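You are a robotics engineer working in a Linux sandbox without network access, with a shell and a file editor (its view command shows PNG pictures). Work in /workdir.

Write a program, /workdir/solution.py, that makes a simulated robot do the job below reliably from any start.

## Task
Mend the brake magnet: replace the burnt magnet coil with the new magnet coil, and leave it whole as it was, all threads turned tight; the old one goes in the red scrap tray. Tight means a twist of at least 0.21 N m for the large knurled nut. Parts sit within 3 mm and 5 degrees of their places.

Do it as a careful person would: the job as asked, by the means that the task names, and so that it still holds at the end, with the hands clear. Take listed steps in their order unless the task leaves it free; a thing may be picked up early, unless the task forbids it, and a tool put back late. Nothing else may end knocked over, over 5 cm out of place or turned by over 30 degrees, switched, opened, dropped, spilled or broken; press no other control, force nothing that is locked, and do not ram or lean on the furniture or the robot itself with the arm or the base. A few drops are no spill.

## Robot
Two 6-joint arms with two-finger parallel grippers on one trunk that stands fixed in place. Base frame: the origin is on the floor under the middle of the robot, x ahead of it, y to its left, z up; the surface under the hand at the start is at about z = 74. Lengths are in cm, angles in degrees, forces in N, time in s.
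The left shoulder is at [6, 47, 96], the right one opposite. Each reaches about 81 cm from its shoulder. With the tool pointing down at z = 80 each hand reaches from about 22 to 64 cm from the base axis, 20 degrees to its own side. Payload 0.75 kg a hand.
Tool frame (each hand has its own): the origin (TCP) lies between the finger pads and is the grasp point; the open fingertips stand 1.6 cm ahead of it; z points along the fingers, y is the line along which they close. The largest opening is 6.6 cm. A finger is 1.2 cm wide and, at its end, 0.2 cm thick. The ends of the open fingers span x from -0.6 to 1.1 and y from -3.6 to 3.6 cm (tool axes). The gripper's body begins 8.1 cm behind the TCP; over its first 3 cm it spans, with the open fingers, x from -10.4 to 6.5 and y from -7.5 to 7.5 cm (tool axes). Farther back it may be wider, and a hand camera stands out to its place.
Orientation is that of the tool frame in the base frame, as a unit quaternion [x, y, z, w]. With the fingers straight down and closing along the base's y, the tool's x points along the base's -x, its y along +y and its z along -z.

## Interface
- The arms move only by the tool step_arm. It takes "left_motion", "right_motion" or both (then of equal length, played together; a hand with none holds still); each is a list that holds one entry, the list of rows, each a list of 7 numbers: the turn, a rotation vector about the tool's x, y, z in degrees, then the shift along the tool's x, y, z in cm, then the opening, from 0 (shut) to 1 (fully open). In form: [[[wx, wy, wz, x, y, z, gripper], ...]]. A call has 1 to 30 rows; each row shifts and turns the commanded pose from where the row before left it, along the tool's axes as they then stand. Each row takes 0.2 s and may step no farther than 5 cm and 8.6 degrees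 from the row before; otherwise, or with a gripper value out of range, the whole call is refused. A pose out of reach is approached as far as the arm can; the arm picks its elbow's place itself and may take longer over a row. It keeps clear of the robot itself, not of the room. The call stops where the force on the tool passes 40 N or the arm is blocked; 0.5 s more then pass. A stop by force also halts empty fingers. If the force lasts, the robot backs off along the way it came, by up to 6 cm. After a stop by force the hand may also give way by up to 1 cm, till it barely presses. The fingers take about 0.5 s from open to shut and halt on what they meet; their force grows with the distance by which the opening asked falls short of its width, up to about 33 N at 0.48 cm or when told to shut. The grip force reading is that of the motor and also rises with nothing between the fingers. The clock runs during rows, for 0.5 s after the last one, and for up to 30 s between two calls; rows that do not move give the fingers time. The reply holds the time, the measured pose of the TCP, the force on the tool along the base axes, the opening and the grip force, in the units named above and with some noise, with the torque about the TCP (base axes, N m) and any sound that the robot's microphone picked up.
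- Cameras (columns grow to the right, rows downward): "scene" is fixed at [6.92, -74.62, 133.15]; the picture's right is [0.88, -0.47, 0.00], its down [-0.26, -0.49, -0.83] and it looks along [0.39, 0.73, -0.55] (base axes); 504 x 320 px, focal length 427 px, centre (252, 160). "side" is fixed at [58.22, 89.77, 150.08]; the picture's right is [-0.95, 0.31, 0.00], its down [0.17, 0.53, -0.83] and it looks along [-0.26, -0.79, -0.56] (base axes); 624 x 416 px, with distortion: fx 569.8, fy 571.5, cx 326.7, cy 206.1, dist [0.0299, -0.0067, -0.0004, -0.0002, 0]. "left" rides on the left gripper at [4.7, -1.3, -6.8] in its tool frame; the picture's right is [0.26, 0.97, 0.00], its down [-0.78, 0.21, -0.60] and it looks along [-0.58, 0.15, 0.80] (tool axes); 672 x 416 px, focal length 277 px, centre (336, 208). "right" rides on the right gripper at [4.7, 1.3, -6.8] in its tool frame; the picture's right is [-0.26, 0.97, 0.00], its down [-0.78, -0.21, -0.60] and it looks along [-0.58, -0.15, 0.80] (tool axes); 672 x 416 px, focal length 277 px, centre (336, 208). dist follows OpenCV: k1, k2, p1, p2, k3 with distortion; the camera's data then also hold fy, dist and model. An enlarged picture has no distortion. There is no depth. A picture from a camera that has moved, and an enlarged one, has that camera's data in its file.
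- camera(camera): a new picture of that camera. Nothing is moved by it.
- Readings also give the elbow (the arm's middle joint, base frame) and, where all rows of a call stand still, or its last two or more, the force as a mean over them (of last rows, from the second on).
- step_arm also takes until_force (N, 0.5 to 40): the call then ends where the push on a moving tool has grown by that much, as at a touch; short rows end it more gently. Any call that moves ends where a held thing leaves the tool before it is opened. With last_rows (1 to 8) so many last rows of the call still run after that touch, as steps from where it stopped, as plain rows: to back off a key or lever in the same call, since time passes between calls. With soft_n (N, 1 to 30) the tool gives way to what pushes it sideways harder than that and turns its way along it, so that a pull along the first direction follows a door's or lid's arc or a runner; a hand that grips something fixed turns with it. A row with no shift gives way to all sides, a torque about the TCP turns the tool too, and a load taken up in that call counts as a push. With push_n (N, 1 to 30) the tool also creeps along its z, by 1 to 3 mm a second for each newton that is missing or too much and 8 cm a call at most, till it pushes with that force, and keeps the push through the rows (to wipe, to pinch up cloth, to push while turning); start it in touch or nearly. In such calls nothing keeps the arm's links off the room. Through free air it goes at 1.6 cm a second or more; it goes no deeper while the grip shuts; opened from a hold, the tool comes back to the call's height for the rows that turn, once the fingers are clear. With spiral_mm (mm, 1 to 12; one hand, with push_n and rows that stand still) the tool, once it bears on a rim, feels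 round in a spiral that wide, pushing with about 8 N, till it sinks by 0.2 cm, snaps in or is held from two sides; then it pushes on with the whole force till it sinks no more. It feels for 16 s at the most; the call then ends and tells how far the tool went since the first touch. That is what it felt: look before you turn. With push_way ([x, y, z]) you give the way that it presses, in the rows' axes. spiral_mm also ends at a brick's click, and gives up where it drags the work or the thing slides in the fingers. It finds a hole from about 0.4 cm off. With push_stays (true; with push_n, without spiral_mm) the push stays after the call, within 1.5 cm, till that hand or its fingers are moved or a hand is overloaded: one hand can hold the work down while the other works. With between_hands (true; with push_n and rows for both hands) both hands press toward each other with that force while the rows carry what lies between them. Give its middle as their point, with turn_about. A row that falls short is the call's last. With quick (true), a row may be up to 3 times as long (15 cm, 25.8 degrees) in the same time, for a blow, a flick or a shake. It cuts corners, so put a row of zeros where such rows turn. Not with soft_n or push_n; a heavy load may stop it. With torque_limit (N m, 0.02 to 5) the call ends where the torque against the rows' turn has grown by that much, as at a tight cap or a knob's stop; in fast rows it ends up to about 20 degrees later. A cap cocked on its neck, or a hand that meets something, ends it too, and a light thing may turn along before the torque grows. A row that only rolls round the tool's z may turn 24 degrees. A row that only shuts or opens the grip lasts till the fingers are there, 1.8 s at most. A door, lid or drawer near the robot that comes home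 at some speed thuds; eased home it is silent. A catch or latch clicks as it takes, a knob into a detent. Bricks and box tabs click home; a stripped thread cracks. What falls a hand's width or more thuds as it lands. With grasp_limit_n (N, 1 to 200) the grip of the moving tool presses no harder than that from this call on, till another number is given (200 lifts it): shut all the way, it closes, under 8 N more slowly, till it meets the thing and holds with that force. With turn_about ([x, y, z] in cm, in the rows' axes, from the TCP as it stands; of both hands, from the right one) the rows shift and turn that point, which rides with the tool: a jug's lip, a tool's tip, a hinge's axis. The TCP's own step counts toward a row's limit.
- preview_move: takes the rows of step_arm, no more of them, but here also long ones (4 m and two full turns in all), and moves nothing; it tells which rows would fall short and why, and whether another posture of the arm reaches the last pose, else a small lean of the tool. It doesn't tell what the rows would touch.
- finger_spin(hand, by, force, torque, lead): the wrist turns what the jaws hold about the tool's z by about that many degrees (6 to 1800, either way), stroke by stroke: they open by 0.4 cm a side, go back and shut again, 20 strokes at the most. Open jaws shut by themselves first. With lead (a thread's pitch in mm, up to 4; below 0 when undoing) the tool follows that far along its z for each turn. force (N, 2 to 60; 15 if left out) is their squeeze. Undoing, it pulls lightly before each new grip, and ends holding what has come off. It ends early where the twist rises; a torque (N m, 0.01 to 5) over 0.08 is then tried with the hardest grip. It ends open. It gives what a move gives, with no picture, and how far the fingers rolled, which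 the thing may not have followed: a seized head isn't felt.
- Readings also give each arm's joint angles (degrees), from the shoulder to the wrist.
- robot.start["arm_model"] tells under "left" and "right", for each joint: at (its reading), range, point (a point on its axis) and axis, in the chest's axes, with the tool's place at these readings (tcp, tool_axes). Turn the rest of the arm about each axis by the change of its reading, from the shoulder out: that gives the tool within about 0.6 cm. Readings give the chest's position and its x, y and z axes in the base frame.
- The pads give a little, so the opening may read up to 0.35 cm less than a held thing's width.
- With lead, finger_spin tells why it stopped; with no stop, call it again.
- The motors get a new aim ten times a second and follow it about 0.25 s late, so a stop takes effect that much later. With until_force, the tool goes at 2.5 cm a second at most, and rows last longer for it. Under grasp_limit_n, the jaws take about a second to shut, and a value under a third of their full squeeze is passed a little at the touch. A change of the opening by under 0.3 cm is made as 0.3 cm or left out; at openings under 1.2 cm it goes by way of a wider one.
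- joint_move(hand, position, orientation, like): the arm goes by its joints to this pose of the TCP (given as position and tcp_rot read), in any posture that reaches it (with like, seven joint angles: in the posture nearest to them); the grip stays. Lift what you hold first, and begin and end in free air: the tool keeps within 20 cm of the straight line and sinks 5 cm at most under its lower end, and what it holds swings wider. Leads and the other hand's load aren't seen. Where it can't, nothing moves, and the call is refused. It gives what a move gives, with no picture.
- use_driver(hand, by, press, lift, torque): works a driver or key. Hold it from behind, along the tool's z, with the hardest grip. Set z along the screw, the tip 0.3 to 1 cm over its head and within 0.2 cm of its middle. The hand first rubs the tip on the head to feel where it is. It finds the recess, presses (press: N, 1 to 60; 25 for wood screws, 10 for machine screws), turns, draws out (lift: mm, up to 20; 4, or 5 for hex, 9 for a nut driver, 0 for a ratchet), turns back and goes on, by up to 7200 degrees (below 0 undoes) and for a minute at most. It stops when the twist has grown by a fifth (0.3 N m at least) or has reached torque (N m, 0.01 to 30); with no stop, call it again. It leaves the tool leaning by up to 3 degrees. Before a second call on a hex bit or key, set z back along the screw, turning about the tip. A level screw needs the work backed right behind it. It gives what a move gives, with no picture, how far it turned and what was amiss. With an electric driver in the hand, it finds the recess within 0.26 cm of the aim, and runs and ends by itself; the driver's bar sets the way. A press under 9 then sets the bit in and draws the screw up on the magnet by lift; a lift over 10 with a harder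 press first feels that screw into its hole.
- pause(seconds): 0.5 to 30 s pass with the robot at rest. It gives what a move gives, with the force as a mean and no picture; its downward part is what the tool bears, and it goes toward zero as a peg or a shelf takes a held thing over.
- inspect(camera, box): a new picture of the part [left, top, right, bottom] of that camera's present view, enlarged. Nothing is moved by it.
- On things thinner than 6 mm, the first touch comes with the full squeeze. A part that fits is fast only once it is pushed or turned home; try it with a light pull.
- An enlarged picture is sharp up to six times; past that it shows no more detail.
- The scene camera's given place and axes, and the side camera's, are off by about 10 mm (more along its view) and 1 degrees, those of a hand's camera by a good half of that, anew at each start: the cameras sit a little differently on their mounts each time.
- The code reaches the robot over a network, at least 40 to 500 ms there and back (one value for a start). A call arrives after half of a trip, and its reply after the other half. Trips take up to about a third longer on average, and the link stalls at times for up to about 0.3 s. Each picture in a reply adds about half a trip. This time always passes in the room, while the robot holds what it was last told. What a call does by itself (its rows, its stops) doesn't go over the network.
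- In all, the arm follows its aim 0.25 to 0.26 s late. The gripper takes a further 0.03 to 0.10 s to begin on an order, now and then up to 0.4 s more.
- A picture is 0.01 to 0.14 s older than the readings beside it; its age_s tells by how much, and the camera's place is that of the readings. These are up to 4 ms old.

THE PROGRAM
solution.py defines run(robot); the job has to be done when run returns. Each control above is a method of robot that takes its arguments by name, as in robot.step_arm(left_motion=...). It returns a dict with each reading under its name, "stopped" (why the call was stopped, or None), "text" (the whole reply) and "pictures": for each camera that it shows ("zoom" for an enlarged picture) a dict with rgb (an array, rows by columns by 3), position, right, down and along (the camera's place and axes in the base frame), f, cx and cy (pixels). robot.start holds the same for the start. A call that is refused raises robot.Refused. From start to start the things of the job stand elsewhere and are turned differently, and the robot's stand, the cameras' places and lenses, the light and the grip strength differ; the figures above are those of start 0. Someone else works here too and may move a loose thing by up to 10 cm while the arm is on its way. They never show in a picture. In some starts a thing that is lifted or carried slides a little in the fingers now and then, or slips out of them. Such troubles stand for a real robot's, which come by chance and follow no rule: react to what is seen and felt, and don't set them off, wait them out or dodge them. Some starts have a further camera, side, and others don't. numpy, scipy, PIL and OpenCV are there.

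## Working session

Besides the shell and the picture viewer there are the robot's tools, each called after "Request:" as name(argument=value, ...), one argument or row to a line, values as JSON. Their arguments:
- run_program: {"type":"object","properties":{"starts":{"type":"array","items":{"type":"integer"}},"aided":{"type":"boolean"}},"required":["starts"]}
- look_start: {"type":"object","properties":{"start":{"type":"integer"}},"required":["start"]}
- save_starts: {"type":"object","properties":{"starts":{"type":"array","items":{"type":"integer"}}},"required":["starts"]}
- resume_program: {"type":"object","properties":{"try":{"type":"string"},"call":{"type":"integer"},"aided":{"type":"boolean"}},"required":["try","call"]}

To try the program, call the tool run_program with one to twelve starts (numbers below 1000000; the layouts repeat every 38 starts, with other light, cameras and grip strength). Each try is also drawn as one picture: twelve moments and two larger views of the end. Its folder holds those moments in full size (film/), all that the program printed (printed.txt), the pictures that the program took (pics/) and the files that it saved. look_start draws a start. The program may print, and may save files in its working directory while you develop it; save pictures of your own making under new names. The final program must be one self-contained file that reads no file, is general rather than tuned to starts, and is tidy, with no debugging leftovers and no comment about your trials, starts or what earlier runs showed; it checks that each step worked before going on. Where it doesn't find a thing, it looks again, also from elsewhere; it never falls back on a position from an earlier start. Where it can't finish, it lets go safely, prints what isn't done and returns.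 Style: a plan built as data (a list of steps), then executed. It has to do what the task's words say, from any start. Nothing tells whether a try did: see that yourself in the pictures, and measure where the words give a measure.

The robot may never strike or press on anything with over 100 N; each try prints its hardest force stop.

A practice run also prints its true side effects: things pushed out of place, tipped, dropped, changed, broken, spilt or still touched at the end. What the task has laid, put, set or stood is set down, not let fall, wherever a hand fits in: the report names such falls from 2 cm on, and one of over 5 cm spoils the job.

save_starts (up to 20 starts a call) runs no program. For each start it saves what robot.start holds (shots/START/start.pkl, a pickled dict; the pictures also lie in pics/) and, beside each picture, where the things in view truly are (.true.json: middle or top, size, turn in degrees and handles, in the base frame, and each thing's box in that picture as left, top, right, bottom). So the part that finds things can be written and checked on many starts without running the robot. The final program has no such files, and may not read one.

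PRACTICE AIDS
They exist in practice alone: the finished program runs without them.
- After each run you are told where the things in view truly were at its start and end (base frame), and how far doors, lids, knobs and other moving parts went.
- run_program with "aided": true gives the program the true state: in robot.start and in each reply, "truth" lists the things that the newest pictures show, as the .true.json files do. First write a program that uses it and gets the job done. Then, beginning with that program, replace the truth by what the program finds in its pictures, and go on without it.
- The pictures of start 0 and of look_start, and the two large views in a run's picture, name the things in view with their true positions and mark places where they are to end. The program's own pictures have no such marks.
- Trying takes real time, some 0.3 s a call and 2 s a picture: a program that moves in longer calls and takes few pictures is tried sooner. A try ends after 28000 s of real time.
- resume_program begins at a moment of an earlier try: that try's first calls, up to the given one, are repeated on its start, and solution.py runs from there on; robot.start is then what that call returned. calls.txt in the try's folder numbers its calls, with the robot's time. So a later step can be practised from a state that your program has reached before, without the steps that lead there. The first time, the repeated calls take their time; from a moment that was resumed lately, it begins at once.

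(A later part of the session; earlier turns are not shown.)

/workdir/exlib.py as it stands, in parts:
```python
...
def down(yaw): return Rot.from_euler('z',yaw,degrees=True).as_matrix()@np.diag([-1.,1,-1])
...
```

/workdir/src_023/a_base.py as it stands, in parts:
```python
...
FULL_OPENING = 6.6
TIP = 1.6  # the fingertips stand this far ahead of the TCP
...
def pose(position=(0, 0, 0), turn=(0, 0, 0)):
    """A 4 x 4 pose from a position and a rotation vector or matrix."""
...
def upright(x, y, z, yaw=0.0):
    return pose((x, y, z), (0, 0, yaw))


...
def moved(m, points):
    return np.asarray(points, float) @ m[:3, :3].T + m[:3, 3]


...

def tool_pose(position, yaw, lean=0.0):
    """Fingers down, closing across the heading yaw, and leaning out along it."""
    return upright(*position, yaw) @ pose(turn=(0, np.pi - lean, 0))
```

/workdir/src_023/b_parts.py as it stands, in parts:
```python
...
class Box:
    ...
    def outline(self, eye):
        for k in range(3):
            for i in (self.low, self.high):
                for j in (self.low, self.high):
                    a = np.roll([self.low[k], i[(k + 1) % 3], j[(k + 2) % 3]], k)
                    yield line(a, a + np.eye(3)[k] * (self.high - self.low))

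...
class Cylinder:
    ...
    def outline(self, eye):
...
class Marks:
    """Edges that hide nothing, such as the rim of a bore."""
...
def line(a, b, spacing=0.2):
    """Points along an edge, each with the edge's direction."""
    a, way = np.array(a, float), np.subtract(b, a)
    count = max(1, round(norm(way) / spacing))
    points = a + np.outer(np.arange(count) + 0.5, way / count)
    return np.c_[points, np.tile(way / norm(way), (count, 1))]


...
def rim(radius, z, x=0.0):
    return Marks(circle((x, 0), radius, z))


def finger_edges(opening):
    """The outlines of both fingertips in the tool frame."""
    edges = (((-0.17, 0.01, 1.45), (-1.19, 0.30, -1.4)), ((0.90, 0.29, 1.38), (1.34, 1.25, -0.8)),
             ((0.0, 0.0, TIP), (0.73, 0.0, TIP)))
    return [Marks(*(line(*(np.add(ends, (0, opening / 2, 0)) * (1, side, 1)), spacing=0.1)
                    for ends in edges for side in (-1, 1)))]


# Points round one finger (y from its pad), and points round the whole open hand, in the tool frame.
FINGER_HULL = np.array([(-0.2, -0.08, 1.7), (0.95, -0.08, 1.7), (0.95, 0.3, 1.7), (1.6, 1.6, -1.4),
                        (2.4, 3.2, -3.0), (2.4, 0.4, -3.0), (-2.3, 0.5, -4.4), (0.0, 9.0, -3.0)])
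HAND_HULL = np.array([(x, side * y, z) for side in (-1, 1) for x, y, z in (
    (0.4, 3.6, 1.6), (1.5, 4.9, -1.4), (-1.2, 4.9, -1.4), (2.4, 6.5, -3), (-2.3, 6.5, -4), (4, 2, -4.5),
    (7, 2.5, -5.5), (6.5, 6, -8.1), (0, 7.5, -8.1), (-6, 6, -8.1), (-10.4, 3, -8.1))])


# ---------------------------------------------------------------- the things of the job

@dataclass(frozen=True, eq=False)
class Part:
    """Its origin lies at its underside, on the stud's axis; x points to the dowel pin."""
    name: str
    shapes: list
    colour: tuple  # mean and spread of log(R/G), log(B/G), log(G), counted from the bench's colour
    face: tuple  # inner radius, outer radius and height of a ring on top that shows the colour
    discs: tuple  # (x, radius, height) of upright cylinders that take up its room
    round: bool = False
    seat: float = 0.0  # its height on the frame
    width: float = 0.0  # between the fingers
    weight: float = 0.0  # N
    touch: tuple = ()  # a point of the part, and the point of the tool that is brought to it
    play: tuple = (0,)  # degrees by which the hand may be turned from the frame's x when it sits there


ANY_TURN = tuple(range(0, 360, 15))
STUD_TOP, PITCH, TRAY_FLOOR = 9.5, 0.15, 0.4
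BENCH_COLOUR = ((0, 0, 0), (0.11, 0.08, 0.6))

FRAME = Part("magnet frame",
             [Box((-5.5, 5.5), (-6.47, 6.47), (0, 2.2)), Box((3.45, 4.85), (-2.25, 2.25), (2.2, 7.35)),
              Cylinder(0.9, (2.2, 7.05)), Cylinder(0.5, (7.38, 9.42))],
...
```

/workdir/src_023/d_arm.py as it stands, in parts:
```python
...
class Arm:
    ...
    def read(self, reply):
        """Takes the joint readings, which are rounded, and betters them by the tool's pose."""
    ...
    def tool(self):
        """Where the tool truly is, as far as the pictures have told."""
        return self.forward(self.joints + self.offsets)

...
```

```bash
cd /workdir && python3 - <<'E'
import re
p='src/a_base.py';s=open(p).read()
s=s.replace('''def tool_pose(position, yaw, lean=0.0):
    """Fingers down, closing across the heading yaw, and leaning out along it."""
    return upright(*position, yaw) @ pose(turn=(0, np.pi - lean, 0))
''','''def tool_pose(position, yaw, lean=0.0):
    """Fingers down, closing across the heading yaw, and leaning out along it."""
    return upright(*position, yaw) @ pose(turn=(0, np.pi - lean, 0))


def half_leaning(tool):
    """The tool turned about halfway toward pointing straight down."""
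    return pose(tool[:3, 3], pose(turn=np.cross(tool[:3, 2], (0, 0, -0.55)))[:3, :3] @ tool[:3, :3])
''')
open(p,'w').write(s)

p='src/b_parts.py';s=open(p).read()
s=s[:s.index('def finger_edges')]
s+='''def finger_edges(opening):
    """The outlines of both fingertips in the tool frame."""
    edges = (((-0.17, 0.01, 1.45), (-1.19, 0.30, -1.4)), ((0.90, 0.29, 1.38), (1.34, 1.25, -0.8)),
             ((0.0, 0.0, TIP), (0.73, 0.0, TIP)))
    return [Marks(*(line(*(np.add(ends, (0, opening / 2, 0)) * (1, side, 1)), spacing=0.1)
                    for ends in edges for side in (-1, 1)))]


def both_sides(points, opening=0.0):
    return np.array([np.add(points, (0, opening / 2, 0)) * (1, side, 1) for side in (-1, 1)])


# Points round one side of the hand, in the tool frame; those of a finger count y from its pad.
FINGER_IN_VIEW = [(-0.2, -0.08, 1.7), (0.95, -0.08, 1.7), (0.95, 0.3, 1.7), (1.6, 1.6, -1.4),
                  (2.4, 3.2, -3.0), (2.4, 0.4, -3.0), (-2.3, 0.5, -4.4), (0.0, 9.0, -3.0)]
FINGER = [(-0.15, 0.2, TIP), (0.9, 0.2, TIP), (-0.7, 0.9, 0.1), (1.2, 0.9, 0.1), (-1.2, 1.6, -1.4), (1.5, 1.6, -1.4),
          (-2.3, 3.2, -3.5), (2.4, 3.2, -3.0), (-2.3, 0.5, -3.5), (2.4, 0.5, -3.0)]
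PALM = [(5.5, 1.5, -6.3), (6.5, 1.5, -8.1), (3, 7.5, -8.1), (-3.5, 7.5, -8.1), (0, 2, -7), (-7, 2.5, -10),
        (-10.4, 2.5, -8.3), (-12, 2.5, -11), (4, 4, -14), (-4, 4, -14), (4, 4, -21), (-4, 4, -21)]


# ---------------------------------------------------------------- the things of the job

@dataclass(frozen=True)
class Pinch:
    """A way to grip a part: a point of it, the point of the tool that is brought there, and the width."""
    point: tuple
    pad: tuple
    width: float
    by_ends: bool = False

    @property
    def opening(self):
        return min(self.width + 1.7, FULL_OPENING)

    def hold(self, yaw, lean):
        """The part's pose in the tool frame."""
        across = pose(self.point, (np.pi / 2 * self.by_ends, 0, 0))
        return pose(self.pad) @ inv(across @ tool_pose((0, 0, 0), yaw, lean))


@dataclass(frozen=True, eq=False)
class Part:
    """Its origin lies at its underside, on the stud's axis; x points to the dowel pin."""
    name: str
    shapes: list
    middle: tuple
    size: float  # the radius of the patch that it makes from above
    rings: tuple  # (radius, height, colour) of circles on its surface
    round: bool = False
    two_sided: bool = False  # the same either way up
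    rests: tuple = (0,)  # tilts in degrees at which it can lie on a level top
    seat: float = 0.0  # its height on the frame
    weight: float = 0.0  # N
    pinches: tuple = ()  # the first is the one for work at the frame
    play: tuple = (0,)  # degrees by which the hand may be turned from the frame's x when it sits there

    def points(self, at):
        """Points along its edges."""
        return moved(at, np.vstack([edge for shape in self.shapes for edge in shape.outline(np.zeros(3))])[:, :3])

    def resting(self, place, height, yaw=0.0, tilt=0.0):
        """Its pose on a level top, with its middle over a place."""
        turned = pose(turn=(0, 0, yaw)) @ pose(turn=(0, tilt, 0))
        return pose((*(place - moved(turned, self.middle)[:2]), height - self.points(turned)[:, 2].min())) @ turned


# Colours are the mean and the spread of log(R/G), log(B/G) and log(G), counted from those of the bench.
BARE = ((0, 0, 0), (0.11, 0.08, 0.6))
IRON = ((0.09, -0.13, -0.1), (0.08, 0.06, 0.5))
STEEL = ((0.25, -0.26, 0.05), (0.12, 0.12, 0.45))
BRASS = ((0.46, -1.1, 0.1), (0.2, 0.35, 0.7))
RED = ((1.03, -0.27, -0.3), (0.3, 0.25, 0.7))
WHITE = ((0.23, -0.28, 0.7), (0.18, 0.18, 0.35))
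COPPER = ((0.85, -0.75, -0.4), (0.3, 0.3, 0.7))
SCORCHED = ((0.36, -0.34, -0.6), (0.16, 0.16, 0.5))
CHARRED = ((0.31, -0.23, -1.1), (0.1, 0.1, 0.5))

ANY_TURN = tuple(range(0, 360, 15))
STUD_TOP, PITCH, TRAY_FLOOR = 9.5, 0.15, 0.4

FRAME = Part("magnet frame",
             [Box((-5.5, 5.5), (-6.47, 6.47), (0, 2.2)), Box((3.45, 4.85), (-2.25, 2.25), (2.2, 7.35)),
              Cylinder(0.9, (2.2, 7.05)), Cylinder(0.5, (7.38, 9.42))],
             middle=(0, 0, 2.2), size=5.6, rings=((3.2, 2.2, IRON),))
TRAY = Part("scrap tray", [Box((-6.5, 6.5), (-7.5, 7.5), (0, 3))], middle=(0, 0, 1.5), size=6.8, rings=((4.2, 3, RED),))
NUT = Part("knurled nut", [Cylinder(0.94, (0, 0.87)), Cylinder(1.57, (0.87, 2.01)), rim(0.5, 0), rim(0.5, 2.01)],
           middle=(0, 0, 1.3), size=1.6, rings=((1.25, 2.01, BRASS), (1.57, 1.44, BRASS), (1.25, 0.87, BRASS)),
           round=True, rests=(0, 54, 90, 180), seat=8.41, weight=0.8, play=ANY_TURN,
           pinches=(Pinch((0, 0, 2.1), (0, 0, 0), 3.05), Pinch((0, 0, 1.44), (0.3, 0, 0.8), 3.05),
                    Pinch((0, 0, 1.44), (0.5, 0, 1.25), 3.05), Pinch((0, 0, 1.0), (0.3, 0, 1.0), 1.95, by_ends=True)))
PLATE = Part("yoke plate", [Box((-2.19, 5.29), (-2, 2), (0, 1.03)), rim(0.54, 1.03), rim(0.32, 1.03, x=4.1)],
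             middle=(1.55, 0, 0.515), size=2.8, rings=((1.5, 1.03, STEEL),), seat=7.38, weight=2.4,
             pinches=(Pinch((0.8, 0, 0.28), (0.6, 0, TIP), 3.95), Pinch((2.6, 0, 0.45), (0.4, 0, TIP), 3.95)))
NEW_COIL = Part("new coil", [Cylinder(2.59, (0, 0.3)), Cylinder(2.42, (0.3, 4.72)), Cylinder(2.59, (4.72, 5.02)),
                             rim(1.01, 0), rim(1.01, 5.02)],
                middle=(0, 0, 2.51), size=2.9,
                rings=((2, 5.02, WHITE), (2, 0, WHITE), (2.42, 1.2, COPPER), (2.42, 3.8, COPPER)),
                round=True, two_sided=True, rests=(0, 90), seat=2.2, weight=5.0, play=(-25, 0, 25, 155, 180, 205),
                pinches=(Pinch((0, 0, 4.3), (0, 0, 0), 5.0), Pinch((0, 0, 2.51), (0.3, 0, 2.0), 4.95, by_ends=True)))
BURNT_COIL = replace(NEW_COIL, name="burnt coil",
                     rings=((2, 5.02, SCORCHED), (2, 0, SCORCHED), (2.42, 1.2, CHARRED), (2.42, 3.8, CHARRED)))


'''
open(p,'w').write(s)
E
sed -n 1,60p src/b_parts.py | grep -n "def span" 
```

```text
14:    def span(self, start, way):
34:    def span(self, start, way):
51:    def span(self, start, way):
```

```bash
cd /workdir && ls && wc -l src/* src_023/* && cat build.sh && cat src/a_base.py src/b_parts.py
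```

```text
__pycache__
build.sh
d1.pkl
d11.pkl
d2.pkl
d27.pkl
d4.pkl
d9.pkl
e0.py
e1.py
e2.py
e3.py
e4.py
e5.py
exlib.py
exp
fit0.py
jl.py
kin.py
lib.py
m2.py
mont.py
ov.py
pics
pr.sh
rec_017_start3.pkl
rec_018_start0.pkl
rp.py
runs
shots
solution.py
src
src_023
start0
t1.py
t10.py
t11.py
t12.py
t13.py
t14.py
t2.py
t22.py
t23.py
t24.py
t25.py
t26.py
t27.py
t28.py
t29.py
t3.py
t4.py
t5.py
t6.py
t7.py
t8.py
t9.py
tab.py
v
    86 src/a_base.py
   176 src/b_parts.py
   155 src/c_vision.py
   235 src/d_arm.py
   134 src/e_view.py
   419 src/f_job.py
    79 src/y_dev.py
    81 src_023/a_base.py
   129 src_023/b_parts.py
   155 src_023/c_vision.py
   235 src_023/d_arm.py
   134 src_023/e_view.py
   419 src_023/f_job.py
    79 src_023/y_dev.py
  2516 total
#!/bin/bash
cd /workdir
case "$1" in
 final) cat src/[a-h]_*.py > solution.py;;
 dev) cat src/[a-h]_*.py src/y_dev.py > solution.py;;
 *) cat src/[a-h]_*.py "$1" src/y_dev.py > solution.py;;
esac
python3 -m py_compile solution.py
"""Mend the brake magnet: nut off, yoke plate off, coils swapped, plate and nut back on.

The arm's readings are a few degrees off, so every grasp and every fit is steered by the hand
camera: edge models of the parts are fitted to its pictures, which also calibrates the arm.
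Lengths are in cm and angles in radians unless a name or a call says degrees.
"""
from dataclasses import dataclass, replace

import cv2
import numpy as np
from numpy.linalg import inv, norm
from scipy import ndimage
from scipy.spatial.transform import Rotation

DEG = np.pi / 180
BENCH_Z = 74.0
FULL_OPENING = 6.6
TIP = 1.6  # the fingertips stand this far ahead of the TCP


class Trouble(Exception):
    """A step could not be done, or its check failed."""


# ---------------------------------------------------------------- geometry

def pose(position=(0, 0, 0), turn=(0, 0, 0)):
    """A 4 x 4 pose from a position and a rotation vector or matrix."""
    m = np.eye(4)
    turn = np.array(turn, float)
    m[:3, :3] = turn if turn.ndim == 2 else cv2.Rodrigues(turn)[0]
    m[:3, 3] = position
    return m


def upright(x, y, z, yaw=0.0):
    return pose((x, y, z), (0, 0, yaw))


def spun(m, angle):
    return m @ pose(turn=(0, 0, angle))


def lifted(m, height):
    return pose((0, 0, height)) @ m


def axes_pose(position, columns):
    u, _, v = np.linalg.svd(np.array(columns, float).T)
    return pose(position, u @ v)


def moved(m, points):
    return np.asarray(points, float) @ m[:3, :3].T + m[:3, 3]


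def turn_of(m):
    return Rotation.from_matrix(m[:3, :3]).as_rotvec()


def yaw_of(m):
    return np.arctan2(m[1, 0], m[0, 0])


def tilt_of(m):
    return np.arccos(np.clip(m[2, 2], -1, 1))


def wrap(angle):
    return (angle + np.pi) % (2 * np.pi) - np.pi


def heading(angle):
    return np.array([np.cos(angle), np.sin(angle)])


def tool_pose(position, yaw, lean=0.0):
    """Fingers down, closing across the heading yaw, and leaning out along it."""
    return upright(*position, yaw) @ pose(turn=(0, np.pi - lean, 0))


def half_leaning(tool):
    """The tool turned about halfway toward pointing straight down."""
    return pose(tool[:3, 3], pose(turn=np.cross(tool[:3, 2], (0, 0, -0.55)))[:3, :3] @ tool[:3, :3])


# ---------------------------------------------------------------- shapes of the parts

class Box:
    def __init__(self, x, y, z):
        self.low, self.high = np.array([x, y, z], float).T

    def outline(self, eye):
        for k in range(3):
            for i in (self.low, self.high):
                for j in (self.low, self.high):
                    a = np.roll([self.low[k], i[(k + 1) % 3], j[(k + 2) % 3]], k)
                    yield line(a, a + np.eye(3)[k] * (self.high - self.low))

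    def span(self, start, way):
        """Where rays enter and leave the body."""
        a, b = (self.low + 0.02 - start) / way, (self.high - 0.02 - start) / way
        return np.minimum(a, b).max(1), np.maximum(a, b).min(1)


class Cylinder:
    def __init__(self, radius, z, x=0.0):
        self.radius, self.z, self.centre = radius, z, np.array([x, 0.0])

    def outline(self, eye):
        for z in self.z:
            yield circle(self.centre, self.radius, z)
        away = eye[:2] - self.centre
        if norm(away) > self.radius:
            for side in (-1, 1):
                angle = np.arctan2(away[1], away[0]) + side * np.arccos(self.radius / norm(away))
                foot = self.centre + self.radius * heading(angle)
                yield line([*foot, self.z[0]], [*foot, self.z[1]])

    def span(self, start, way):
        off = start[:, :2] - self.centre
        a, b = (way[:, :2] ** 2).sum(1), (off * way[:, :2]).sum(1)
        root = np.sqrt(b * b - a * ((off ** 2).sum(1) - (self.radius - 0.02) ** 2))
        ends = (np.add(self.z, (0.02, -0.02))[:, None] - start[:, 2]) / way[:, 2]
        return np.maximum((-b - root) / a, ends.min(0)), np.minimum((root - b) / a, ends.max(0))


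class Marks:
    """Edges that hide nothing, such as the rim of a bore."""

    def __init__(self, *curves):
        self.curves = curves

    def outline(self, eye):
        return self.curves

    def span(self, start, way):
        return np.ones(len(start)), np.zeros(len(start))


def line(a, b, spacing=0.2):
    """Points along an edge, each with the edge's direction."""
    a, way = np.array(a, float), np.subtract(b, a)
    count = max(1, round(norm(way) / spacing))
    points = a + np.outer(np.arange(count) + 0.5, way / count)
    return np.c_[points, np.tile(way / norm(way), (count, 1))]


def circle(centre, radius, z):
    count = int(20 + 16 * radius)
    c, s = heading(np.arange(count) * 2 * np.pi / count)
    return np.c_[centre[0] + radius * c, centre[1] + radius * s, z + 0 * c, -s, c, 0 * c]


def rim(radius, z, x=0.0):
    return Marks(circle((x, 0), radius, z))


def finger_edges(opening):
    """The outlines of both fingertips in the tool frame."""
    edges = (((-0.17, 0.01, 1.45), (-1.19, 0.30, -1.4)), ((0.90, 0.29, 1.38), (1.34, 1.25, -0.8)),
             ((0.0, 0.0, TIP), (0.73, 0.0, TIP)))
    return [Marks(*(line(*(np.add(ends, (0, opening / 2, 0)) * (1, side, 1)), spacing=0.1)
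                    for ends in edges for side in (-1, 1)))]


def both_sides(points, opening=0.0):
    return np.array([np.add(points, (0, opening / 2, 0)) * (1, side, 1) for side in (-1, 1)])


# Points round one side of the hand, in the tool frame; those of a finger count y from its pad.
FINGER_IN_VIEW = [(-0.2, -0.08, 1.7), (0.95, -0.08, 1.7), (0.95, 0.3, 1.7), (1.6, 1.6, -1.4),
                  (2.4, 3.2, -3.0), (2.4, 0.4, -3.0), (-2.3, 0.5, -4.4), (0.0, 9.0, -3.0)]
FINGER = [(-0.15, 0.2, TIP), (0.9, 0.2, TIP), (-0.7, 0.9, 0.1), (1.2, 0.9, 0.1), (-1.2, 1.6, -1.4), (1.5, 1.6, -1.4),
          (-2.3, 3.2, -3.5), (2.4, 3.2, -3.0), (-2.3, 0.5, -3.5), (2.4, 0.5, -3.0)]
PALM = [(5.5, 1.5, -6.3), (6.5, 1.5, -8.1), (3, 7.5, -8.1), (-3.5, 7.5, -8.1), (0, 2, -7), (-7, 2.5, -10),
        (-10.4, 2.5, -8.3), (-12, 2.5, -11), (4, 4, -14), (-4, 4, -14), (4, 4, -21), (-4, 4, -21)]


# ---------------------------------------------------------------- the things of the job

@dataclass(frozen=True)
class Pinch:
    """A way to grip a part: a point of it, the point of the tool that is brought there, and the width."""
    point: tuple
    pad: tuple
    width: float
    by_ends: bool = False

    @property
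    def opening(self):
        return min(self.width + 1.7, FULL_OPENING)

    def hold(self, yaw, lean):
        """The part's pose in the tool frame."""
        across = pose(self.point, (np.pi / 2 * self.by_ends, 0, 0))
        return pose(self.pad) @ inv(across @ tool_pose((0, 0, 0), yaw, lean))


@dataclass(frozen=True, eq=False)
class Part:
    """Its origin lies at its underside, on the stud's axis; x points to the dowel pin."""
    name: str
    shapes: list
    middle: tuple
    size: float  # the radius of the patch that it makes from above
    rings: tuple  # (radius, height, colour) of circles on its surface
    round: bool = False
    two_sided: bool = False  # the same either way up
    rests: tuple = (0,)  # tilts in degrees at which it can lie on a level top
    seat: float = 0.0  # its height on the frame
    weight: float = 0.0  # N
    pinches: tuple = ()  # the first is the one for work at the frame
    play: tuple = (0,)  # degrees by which the hand may be turned from the frame's x when it sits there

    def points(self, at):
        """Points along its edges."""
        return moved(at, np.vstack([edge for shape in self.shapes for edge in shape.outline(np.zeros(3))])[:, :3])

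    def resting(self, place, height, yaw=0.0, tilt=0.0):
        """Its pose on a level top, with its middle over a place."""
        turned = pose(turn=(0, 0, yaw)) @ pose(turn=(0, tilt, 0))
        return pose((*(place - moved(turned, self.middle)[:2]), height - self.points(turned)[:, 2].min())) @ turned


# Colours are the mean and the spread of log(R/G), log(B/G) and log(G), counted from those of the bench.
BARE = ((0, 0, 0), (0.11, 0.08, 0.6))
IRON = ((0.09, -0.13, -0.1), (0.08, 0.06, 0.5))
STEEL = ((0.25, -0.26, 0.05), (0.12, 0.12, 0.45))
BRASS = ((0.46, -1.1, 0.1), (0.2, 0.35, 0.7))
RED = ((1.03, -0.27, -0.3), (0.3, 0.25, 0.7))
WHITE = ((0.23, -0.28, 0.7), (0.18, 0.18, 0.35))
COPPER = ((0.85, -0.75, -0.4), (0.3, 0.3, 0.7))
SCORCHED = ((0.36, -0.34, -0.6), (0.16, 0.16, 0.5))
CHARRED = ((0.31, -0.23, -1.1), (0.1, 0.1, 0.5))

ANY_TURN = tuple(range(0, 360, 15))
STUD_TOP, PITCH, TRAY_FLOOR = 9.5, 0.15, 0.4

FRAME = Part("magnet frame",
             [Box((-5.5, 5.5), (-6.47, 6.47), (0, 2.2)), Box((3.45, 4.85), (-2.25, 2.25), (2.2, 7.35)),
              Cylinder(0.9, (2.2, 7.05)), Cylinder(0.5, (7.38, 9.42))],
             middle=(0, 0, 2.2), size=5.6, rings=((3.2, 2.2, IRON),))
TRAY = Part("scrap tray", [Box((-6.5, 6.5), (-7.5, 7.5), (0, 3))], middle=(0, 0, 1.5), size=6.8, rings=((4.2, 3, RED),))
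NUT = Part("knurled nut", [Cylinder(0.94, (0, 0.87)), Cylinder(1.57, (0.87, 2.01)), rim(0.5, 0), rim(0.5, 2.01)],
           middle=(0, 0, 1.3), size=1.6, rings=((1.25, 2.01, BRASS), (1.57, 1.44, BRASS), (1.25, 0.87, BRASS)),
           round=True, rests=(0, 54, 90, 180), seat=8.41, weight=0.8, play=ANY_TURN,
           pinches=(Pinch((0, 0, 2.1), (0, 0, 0), 3.05), Pinch((0, 0, 1.44), (0.3, 0, 0.8), 3.05),
                    Pinch((0, 0, 1.44), (0.5, 0, 1.25), 3.05), Pinch((0, 0, 1.0), (0.3, 0, 1.0), 1.95, by_ends=True)))
PLATE = Part("yoke plate", [Box((-2.19, 5.29), (-2, 2), (0, 1.03)), rim(0.54, 1.03), rim(0.32, 1.03, x=4.1)],
             middle=(1.55, 0, 0.515), size=2.8, rings=((1.5, 1.03, STEEL),), seat=7.38, weight=2.4,
             pinches=(Pinch((0.8, 0, 0.28), (0.6, 0, TIP), 3.95), Pinch((2.6, 0, 0.45), (0.4, 0, TIP), 3.95)))
NEW_COIL = Part("new coil", [Cylinder(2.59, (0, 0.3)), Cylinder(2.42, (0.3, 4.72)), Cylinder(2.59, (4.72, 5.02)),
                             rim(1.01, 0), rim(1.01, 5.02)],
                middle=(0, 0, 2.51), size=2.9,
                rings=((2, 5.02, WHITE), (2, 0, WHITE), (2.42, 1.2, COPPER), (2.42, 3.8, COPPER)),
                round=True, two_sided=True, rests=(0, 90), seat=2.2, weight=5.0, play=(-25, 0, 25, 155, 180, 205),
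                pinches=(Pinch((0, 0, 4.3), (0, 0, 0), 5.0), Pinch((0, 0, 2.51), (0.3, 0, 2.0), 4.95, by_ends=True)))
BURNT_COIL = replace(NEW_COIL, name="burnt coil",
                     rings=((2, 5.02, SCORCHED), (2, 0, SCORCHED), (2.42, 1.2, CHARRED), (2.42, 3.8, CHARRED)))
```

```bash
cd /workdir && cat src/c_vision.py
```

```text
# ---------------------------------------------------------------- fitting shapes to a picture

class Picture:
    """A pinhole picture. Poses of things are given in its camera's frame."""

    def __init__(self, data):
        self.rgb, self.f = np.asarray(data["rgb"]), data["f"]
        self.centre = np.array([data["cx"], data["cy"]]) - 0.5
        self.size = np.array(self.rgb.shape[1::-1])
        self.camera = axes_pose(data["position"], [data[k] for k in ("right", "down", "along")])
        self.covered = np.zeros(self.rgb.shape[:2], np.uint8)
        self.log = cv2.GaussianBlur(np.log(self.rgb.astype(np.float32) + 25), (0, 0), 0.9)
        self.edge_maps = {}

    def project(self, points):
        return points[..., :2] / np.maximum(points[..., 2:], 0.3) * self.f + self.centre

    def shows(self, pixels, margin=4):
        inside = ((pixels > margin) & (pixels < self.size - 1 - margin)).all(-1)
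        column, row = np.clip(pixels, 0, self.size - 1).astype(int).T
        return inside & (self.covered[row, column] == 0)

    def cover(self, points):
        hull = cv2.convexHull(self.project(points).round().astype(np.int32))
        cv2.fillConvexPoly(self.covered, hull, 1)

    def colours(self, pixels):
        """log(R/G), log(B/G) and log(G) at some pixels."""
        column, row = np.clip(pixels + 0.5, 0, self.size - 1).astype(int).T
        return np.log(np.exp(self.log[row, column]) - 20) @ np.array([[1, 0, 0], [-1, -1, 1], [0, 1, 0]])

    def edge_map(self, blur):
        """For eight directions, how surely an edge that faces that way passes each pixel."""
        if not self.edge_maps:
            gx, gy = (weighted(cv2.Sobel(self.log, -1, i, 1 - i, scale=1 / 8)) for i in (1, 0))
            xx, xy, yy = (cv2.blur((a * b).sum(2), (3, 3)) for a, b in ((gx, gx), (gx, gy), (gy, gy)))
            maps = []
            for c, s in heading(np.arange(8) * np.pi / 8).T.tolist():
                across = np.sqrt(np.maximum(c * c * xx + 2 * c * s * xy + s * s * yy, 0))
                along = np.sqrt(np.maximum(xx + yy - across ** 2, 0))
                excess = np.maximum(across - 2 * along, 0)
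                maps.append(excess / (excess + 0.012))
            self.edge_maps[0] = np.array(maps)
        if blur not in self.edge_maps:
            self.edge_maps[blur] = np.array([cv2.GaussianBlur(m, (0, 0), blur) for m in self.edge_maps[0]])
        return self.edge_maps[blur]

    def nearest_edges(self, pixels, normals, reach):
        """Offset along each normal to the nearest clear edge, and how clear that edge is."""
        steps = np.arange(-reach - 1, reach + 2)
        profile = 0
        for shift in range(-2, 3):
            start = pixels + shift * normals[:, ::-1] * (-1, 1)
            grid = (start[:, None] + steps[:, None] * normals[:, None]).astype(np.float32)
            profile = profile + cv2.remap(self.log, grid, None, cv2.INTER_LINEAR,
                                          borderMode=cv2.BORDER_REPLICATE) / 5
        slope = norm(weighted((profile[:, 2:] - profile[:, :-2]) / 2), axis=2)
        before, at, after = slope[:, :-2], slope[:, 1:-1], slope[:, 2:]
        steps = steps[2:-2]
        merit = ((at >= before) & (at > after)) * np.minimum(at, 0.05) * np.exp(-1.4 * (steps / reach) ** 2)
        best = np.arange(len(pixels)), merit.argmax(1)
        fine = (before - after)[best] / np.minimum(2 * (before - 2 * at + after)[best], -1e-9)
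        clarity = (merit[best] > 0) * np.clip((at[best] - 0.007) / 0.02, 0, 1)
        return steps[best[1]] + np.clip(fine, -0.5, 0.5), clarity


def weighted(gradient):
    """Colour steps count for more than steps in brightness, which shadows make too."""
    return gradient - 0.42 * gradient.mean(-1, keepdims=True)


def visible_edges(picture, place, bodies, others=()):
    """Edge points in view: (points, pixels, normals).

    bodies are (shapes, pose) in the frame that place takes to the camera's; others are
    (shapes, pose) in the camera's frame and only hide things.
    """
    edges = []
    for shapes, at in bodies:
        eye = inv(place @ at)[:3, 3]
        own = np.vstack([curve for shape in shapes for curve in shape.outline(eye)])
        edges.append(np.c_[moved(at, own[:, :3]), own[:, 3:] @ at[:3, :3].T])
    points, ways = np.hsplit(np.vstack(edges), 2)
    seen = moved(place, points)
    pixels = picture.project(seen)
    along = picture.project(moved(place, points + 0.01 * ways)) - pixels
    length = norm(along, axis=1)
    keep = (seen[:, 2] > 1) & picture.shows(pixels) & (length * seen[:, 2] > 0.003 * picture.f)
    with np.errstate(all="ignore"):
        for shapes, at in [(shapes, place @ at) for shapes, at in bodies] + list(others):
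            start = moved(inv(at), seen)
            for shape in shapes:
                enter, leave = shape.span(start, inv(at)[:3, 3] - start)
                keep &= ~((enter < leave) & (leave > 0) & (enter < 1))
    return points[keep], pixels[keep], along[keep, ::-1] * (-1, 1) / length[keep, None]


class Fit:
    """Fits the pose place(x) of some bodies to a picture, x being normal with a given spread."""

    def __init__(self, picture, place, covariance, bodies, others=()):
        self.picture, self.place, self.bodies, self.others = picture, place, bodies, others
        self.root = np.linalg.cholesky(covariance)
        self.count = len(covariance)
        self.x, self.covariance, self.match, self.points = np.zeros(self.count), covariance, 0.0, 0

    def linearise(self, z):
        points, pixels, normals = visible_edges(self.picture, self.place(self.root @ z), self.bodies, self.others)
        nudged = [self.picture.project(moved(self.place(self.root @ (z + step)), points))
                  for step in 1e-3 * np.eye(self.count)]
        return pixels, normals, np.stack([(p - pixels) / 1e-3 for p in nudged], -1)

    def guesses(self):
        """Rough fits, the best first, from an annealed random search: (score, z)."""
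        pixels, normals, motion = self.linearise(np.zeros(self.count))
        if len(pixels) < 20:
            return []
        pixels, normals, motion = (a[::len(pixels) // 150 + 1] for a in (pixels, normals, motion))
        facing = np.round(np.arctan2(normals[:, 1], normals[:, 0]) * 8 / np.pi).astype(int) % 8
        flat = motion.reshape(-1, self.count)
        random = np.random.default_rng(0)
        z = random.normal(size=(3000, self.count))
        for blur in (5, 5, 2.5, 2.5, 1, 1):
            at = np.clip(pixels + (z @ flat.T).reshape(len(z), -1, 2) + 0.5, 0, self.picture.size - 1).astype(int)
            score = self.picture.edge_map(blur)[facing, at[..., 1], at[..., 0]].mean(1) - 0.002 * (z * z).sum(1)
            order = np.argsort(-score)[:30]
            best = list(zip(score[order], z[order]))
            spread = np.linalg.cholesky(inv(flat.T @ flat / len(pixels) / blur ** 2 + 4 * np.eye(self.count)))
            z = np.vstack([z[order], np.repeat(z[order], 30, 0) + random.normal(size=(900, self.count)) @ spread.T * 0.6])
        return best

    def refine(self, z):
        for reach in (6, 4, 3, 3):
            pixels, normals, motion = self.linearise(z)
            if len(pixels) < 20:
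                return
            slope = np.einsum("nc,nck->nk", normals, motion)
            offset, clarity = self.picture.nearest_edges(pixels, normals, reach)
            step = np.zeros(self.count)
            for width in np.geomspace(reach / 2, 0.8, 5):
                weight = clarity / (1 + ((slope @ step - offset) / width) ** 2) ** 2 / 2
                information = slope.T @ (weight[:, None] * slope) + np.eye(self.count)
                step = np.linalg.solve(information, slope.T @ (weight * offset) - z)
            z = z + step
        match = np.mean(clarity * (abs(slope @ step - offset) < 0.9))
        if match > self.match:
            self.x, self.match, self.points = self.root @ z, match, len(pixels)
            self.covariance = self.root @ inv(information) @ self.root.T

    def solve(self):
        for _, z in self.guesses()[:30:15] + [(0, np.zeros(self.count))]:
            self.refine(z)
        return self
```

```bash
cd /workdir && cat src/d_arm.py
```

```text
# ---------------------------------------------------------------- one arm with its camera

JOINTS = [0, 1, 3, 4, 5, 6]  # the third reading is not a joint of this arm
OFFSET_SPREAD = np.array([0.8, 0.7, 1.0, 2.5, 2.5, 2.5]) * DEG  # of true joint angles about the readings
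LEAST_ELBOW = 35 * DEG  # a straighter arm follows badly, and reads its friction as a great force
WRIST = (0, 0, -20)  # in the tool frame
EASY_REACH = 57.5  # from the shoulder to the wrist
STILL = (0,) * 6
TRAVEL_Z = BENCH_Z + 17  # with the TCP this high, whatever it holds passes over the magnet


class Lead:
    """A Kalman filter that learns how far the command must lead the soft joints.

    Its state is the drift of the command (turn, shift), each joint's sag and each joint's friction.
    """
    DRIFT = np.r_[[0.5 * DEG] * 3, [0.3] * 3]
    GIVE = 0.0022 * DEG  # of a joint, for each N cm of load

    def __init__(self):
        self.state = np.r_[[0] * 6, 0, -0.7, -0.1, 0, 0, 0, 0.15, 0.85, 0.33, 0.12, 0.18, 0.1] * DEG
        self.covariance = np.diag(np.r_[self.DRIFT, np.r_[0.1, 0.4, 0.3, 0.2, 0.2, 0.2, 0.1, 0.2, [0.1] * 4] * DEG] ** 2)

    def predict(self, chain, way, weight):
        """The lead at a posture that the joints reach going the given ways."""
        tool, axes, pivots = chain
        self.spread = inv(np.c_[axes, np.cross(axes, (40, 0, 90) - pivots)].T)
        self.terms, self.way = np.c_[self.spread, np.eye(6), np.diag(way)], way
        return self.terms @ self.state + self.GIVE * weight * np.cross(axes, tool[:3, 3] - pivots)[:, 2]

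    def correct(self, miss):
        """Learns from how far the joints fell short with the lead last predicted."""
        self.covariance += np.diag(np.r_[0.1 * self.DRIFT, [0.04 * DEG] * 6, [0] * 6] ** 2)
        noise = self.spread @ np.diag(0.3 * self.DRIFT) ** 2 @ self.spread.T
        noise += np.diag(np.where(self.way == 0, 10 * DEG, 0.14 * DEG) ** 2)
        gain = self.covariance @ self.terms.T @ inv(self.terms @ self.covariance @ self.terms.T + noise)
        self.state += gain @ np.clip(miss, -2.5 * DEG, 2.5 * DEG)
        self.covariance -= gain @ self.terms @ self.covariance

    def restart(self):
        self.state[:6] = 0
        self.covariance[:6, :6] += np.diag(self.DRIFT ** 2)


class Arm:
    def __init__(self, robot, name, both):
        self.robot, self.name, self.both = robot, name, both
        start, model = robot.start, robot.start["arm_model"][name]
        chest = axes_pose(start["chest position"], start["chest axes"])
        self.zero = np.array(model["at"])[JOINTS] * DEG
        self.pivots = moved(chest, np.array(model["point"])[JOINTS])
        axes = np.array(model["axis"])[JOINTS] @ chest[:3, :3].T
        self.axes = axes / norm(axes, axis=1, keepdims=True)
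        self.zero_tool = chest @ axes_pose(model["tcp"], model["tool_axes"])
        self.shoulder = self.pivots[1]
        self.side = np.sign(self.shoulder[1])
        self.offsets, self.offsets_covariance = np.zeros(6), np.diag(OFFSET_SPREAD ** 2)
        self.lead = Lead()
        self.grip = 1.0
        self.held, self.hold = None, None  # a part, and its pose in the tool frame
        self.bench_colour = None
        self.read(start)
        self.command = self.forward(self.joints)
        self.first_picture = Picture(start["pictures"][name])
        self.mount = self.find_mount(self.first_picture)  # the camera in the tool frame

    # ------------------------------------------------------------ kinematics

    def chain(self, joints):
        """The tool's pose, and the joints' axes and pivots."""
        m, axes, pivots = np.eye(4), [], []
        for axis, pivot, angle in zip(self.axes, self.pivots, joints - self.zero):
            axes.append(m[:3, :3] @ axis)
            pivots.append(moved(m, pivot))
            turn = cv2.Rodrigues(axis * angle)[0]
            m = m @ pose(pivot - turn @ pivot, turn)
        return m @ self.zero_tool, np.array(axes), np.array(pivots)

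    def forward(self, joints):
        return self.chain(joints)[0]

    def shortfall(self, goal, joints, lever, point=(0, 0, 0)):
        """The way left to a goal and its Jacobian, a turn counting as a shift at the end of a lever."""
        m, axes, pivots = self.chain(joints)
        return (np.r_[lever * turn_of(goal @ inv(m)), moved(goal, point) - moved(m, point)],
                np.c_[lever * axes, np.cross(axes, moved(m, point) - pivots)].T)

    def inverse(self, goal, joints):
        """The readings at which the tool is truly at the goal; beyond reach it leans out to it."""
        joints = joints.copy()
        for _ in range(60):
            error, jacobian = self.shortfall(goal, joints + self.offsets, 4, self.point)
            step = np.linalg.solve(jacobian.T @ jacobian + 0.05 * np.eye(6), jacobian.T @ error)
            if joints[2] <= LEAST_ELBOW and joints[2] + step[2] < LEAST_ELBOW:
                step = np.linalg.lstsq(jacobian * (1, 1, 0, 1, 1, 1), error, rcond=1e-4)[0]
            joints += step * min(1, 0.3 / (abs(step).max() + 1e-12))
            joints[2] = max(joints[2], LEAST_ELBOW)
            if abs(step).max() < 1e-5:
                break
        return joints

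    def bearing(self, tool):
        x, y, _ = moved(tool, WRIST) - self.shoulder
        return np.arctan2(y, x)

    def twist(self, tool):
        """How far the hand is rolled from facing away from the shoulder."""
        return wrap(self.bearing(tool) - np.arctan2(-tool[0, 1], tool[1, 1]))

    def stretch(self, tool):
        return norm(moved(tool, WRIST) - self.shoulder)

    def read(self, reply):
        """Takes the joint readings, which are rounded, and betters them by the tool's pose."""
        measured = pose(reply[self.name + "_position"], Rotation.from_quat(reply[self.name + "_tcp_rot"]).as_matrix())
        joints = np.array(reply[self.name + "_joint angles"])[JOINTS] * DEG
        error, jacobian = self.shortfall(measured, joints, 10)
        self.joints = joints + np.linalg.solve(jacobian.T @ jacobian + 10 * np.eye(6), jacobian.T @ error)
        self.opening = reply[self.name + "_gripper_width"]
        self.torque = -measured[:3, 2] @ reply[self.name + "_ft_torque"]  # against tightening

    @property
    def tool(self):
        """Where the tool truly is, as far as the pictures have told."""
        return self.forward(self.joints + self.offsets)

    @property
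    def point(self):
        """The point of the tool that is steered: the underside of what it holds, else between the pads."""
        return self.hold[:3, 3] if self.held else (0, 0, 1)

    def grips(self, part):
        return self.grip == 0 and abs(self.opening - part.width) < 0.6

    # ------------------------------------------------------------ motion

    def play(self, rows, **options):
        """Runs rows at the present grip; tells why they were stopped, if they were."""
        rows = [[*map(float, row), self.grip] for row in rows]
        for first in range(0, len(rows), 30):
            reply = self.robot.step_arm(**{self.name + "_motion": [rows[first:first + 30]]}, **options)
            self.read(reply)
            if reply["stopped"]:
                for arm in self.both:
                    arm.restart(reply)
                return reply["stopped"]
        if "out of reach" in reply["text"]:
            self.restart(reply)
        return None

    def restart(self, reply):
        """A stop makes the measured pose the commanded one."""
        self.read(reply)
        self.command = self.forward(self.joints)
        self.lead.restart()

    def go(self, *goals, pace=2.5, learn=True):
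        """Moves straight through true poses; learn tells that nothing is touched on the way."""
        rows, wanted = [], self.joints
        for goal in goals:
            before, wanted = wanted, self.inverse(goal, wanted)
            way = np.sign(wanted - before) * (abs(wanted - before) > 0.03 * DEG)
            ordered = wanted + self.lead.predict(self.chain(wanted), way, self.held.weight if self.held else 0)
            step, self.command = inv(self.command) @ self.forward(ordered), self.forward(ordered)
            turn, shift = turn_of(step), step[:3, 3]
            straightening = min(before[2], 60 * DEG) - wanted[2]
            count = int(max(norm(shift) / pace, norm(turn) / (8 * DEG), straightening / (4 * DEG))) + 1
            rows += [np.r_[turn / DEG, moved(pose(turn=-turn * k / count), shift)] / count for k in range(count)]
        if self.play(rows + [STILL]):
            raise Trouble(f"the {self.name} arm was stopped")
        if learn:
            self.lead.correct(wanted - self.joints)

    def settle(self, goal, within, tries=6):
        """Corrects until the tool is as near its goal as it can get; returns the miss."""
        best = self.forward(self.inverse(goal, self.joints) + self.offsets)
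        for _ in range(tries):
            miss = moved(self.tool, self.point) - moved(best, self.point)
            askew = norm(turn_of(best @ inv(self.tool))) > 0.5 * DEG + within / 10
            if norm(miss[:2]) < within and abs(miss[2]) < 0.1 + within and not askew:
                break
            self.go(goal)
        return moved(self.tool, self.point) - moved(goal, self.point)

    def travel(self, goal):
        """Up, across and down, turning the hand the way round that its wrist allows."""
        start = self.tool
        swing = self.bearing(goal) - self.twist(goal) - self.bearing(start) + self.twist(start)
        up, over = (lifted(m, max(0, TRAVEL_Z - m[2, 3])) for m in (start, goal))
        middle = pose((up[:3, 3] + over[:3, 3]) / 2, (pose(turn=(0, 0, swing / 2)) @ start)[:3, :3])
        way = [middle, over, goal] if goal[2, 3] < TRAVEL_Z else [middle, goal]
        self.go(*([up] + way if start[2, 3] < TRAVEL_Z else way), pace=3.5)

    def set_opening(self, width):
        self.grip = min(1.0, width / FULL_OPENING)
        self.play([STILL] * 2)

    def roll(self, angle, opening, pace=23 * DEG, **options):
        """Sets the opening and turns the tool about its own axis; a positive angle tightens."""
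        waits = 2 * (self.grip != opening / FULL_OPENING)
        self.grip, self.command = opening / FULL_OPENING, spun(self.command, angle)
        count = int(abs(angle) / pace) + 1
        return self.play([STILL] * waits + [(0, 0, angle / count / DEG, 0, 0, 0)] * count, **options)

    # ------------------------------------------------------------ sight

    def find_mount(self, picture):
        """Finds how the camera sits on the hand from the outlines of the fingers."""
        fingers = [(finger_edges(self.opening), np.eye(4))]
        spread = np.diag(np.r_[[0.45] * 3, [0.5 * DEG] * 3] ** 2)
        given = inv(self.tool) @ picture.camera
        fits = [Fit(picture, lambda x, ahead=ahead: inv(given @ pose(x[:3] + (0, 0, ahead), x[3:])),
                    spread, fingers).solve() for ahead in np.linspace(-2.4, 2.4, 9)]
        best = max(fits, key=lambda fit: fit.match)
        return inv(best.place(best.x))

    def look(self, around=None):
        """A picture from the hand; enlarged on the given points of the base frame, if any."""
        if around is None:
            data = self.robot.camera(camera=self.name)["pictures"][self.name]
        else:
            size = self.first_picture.size
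            pixels = self.first_picture.project(moved(inv(self.tool @ self.mount), around))
            low, high = np.clip([pixels.min(0) - 15, pixels.max(0) + 15], 0, size)
            half = np.clip(((high - low) / size).max(), 0.4, 1) * size / 2
            middle = np.clip((low + high) / 2, half, size - half)
            box = np.r_[middle - half, middle + half].round().astype(int).tolist()
            data = self.robot.inspect(camera=self.name, box=box)["pictures"]["zoom"]
        picture = Picture(data)
        for side in (-1, 1):
            picture.cover(moved(inv(self.mount), (FINGER_HULL + (0, self.opening / 2, 0)) * (1, side, 1)))
        return View(self, picture)
```

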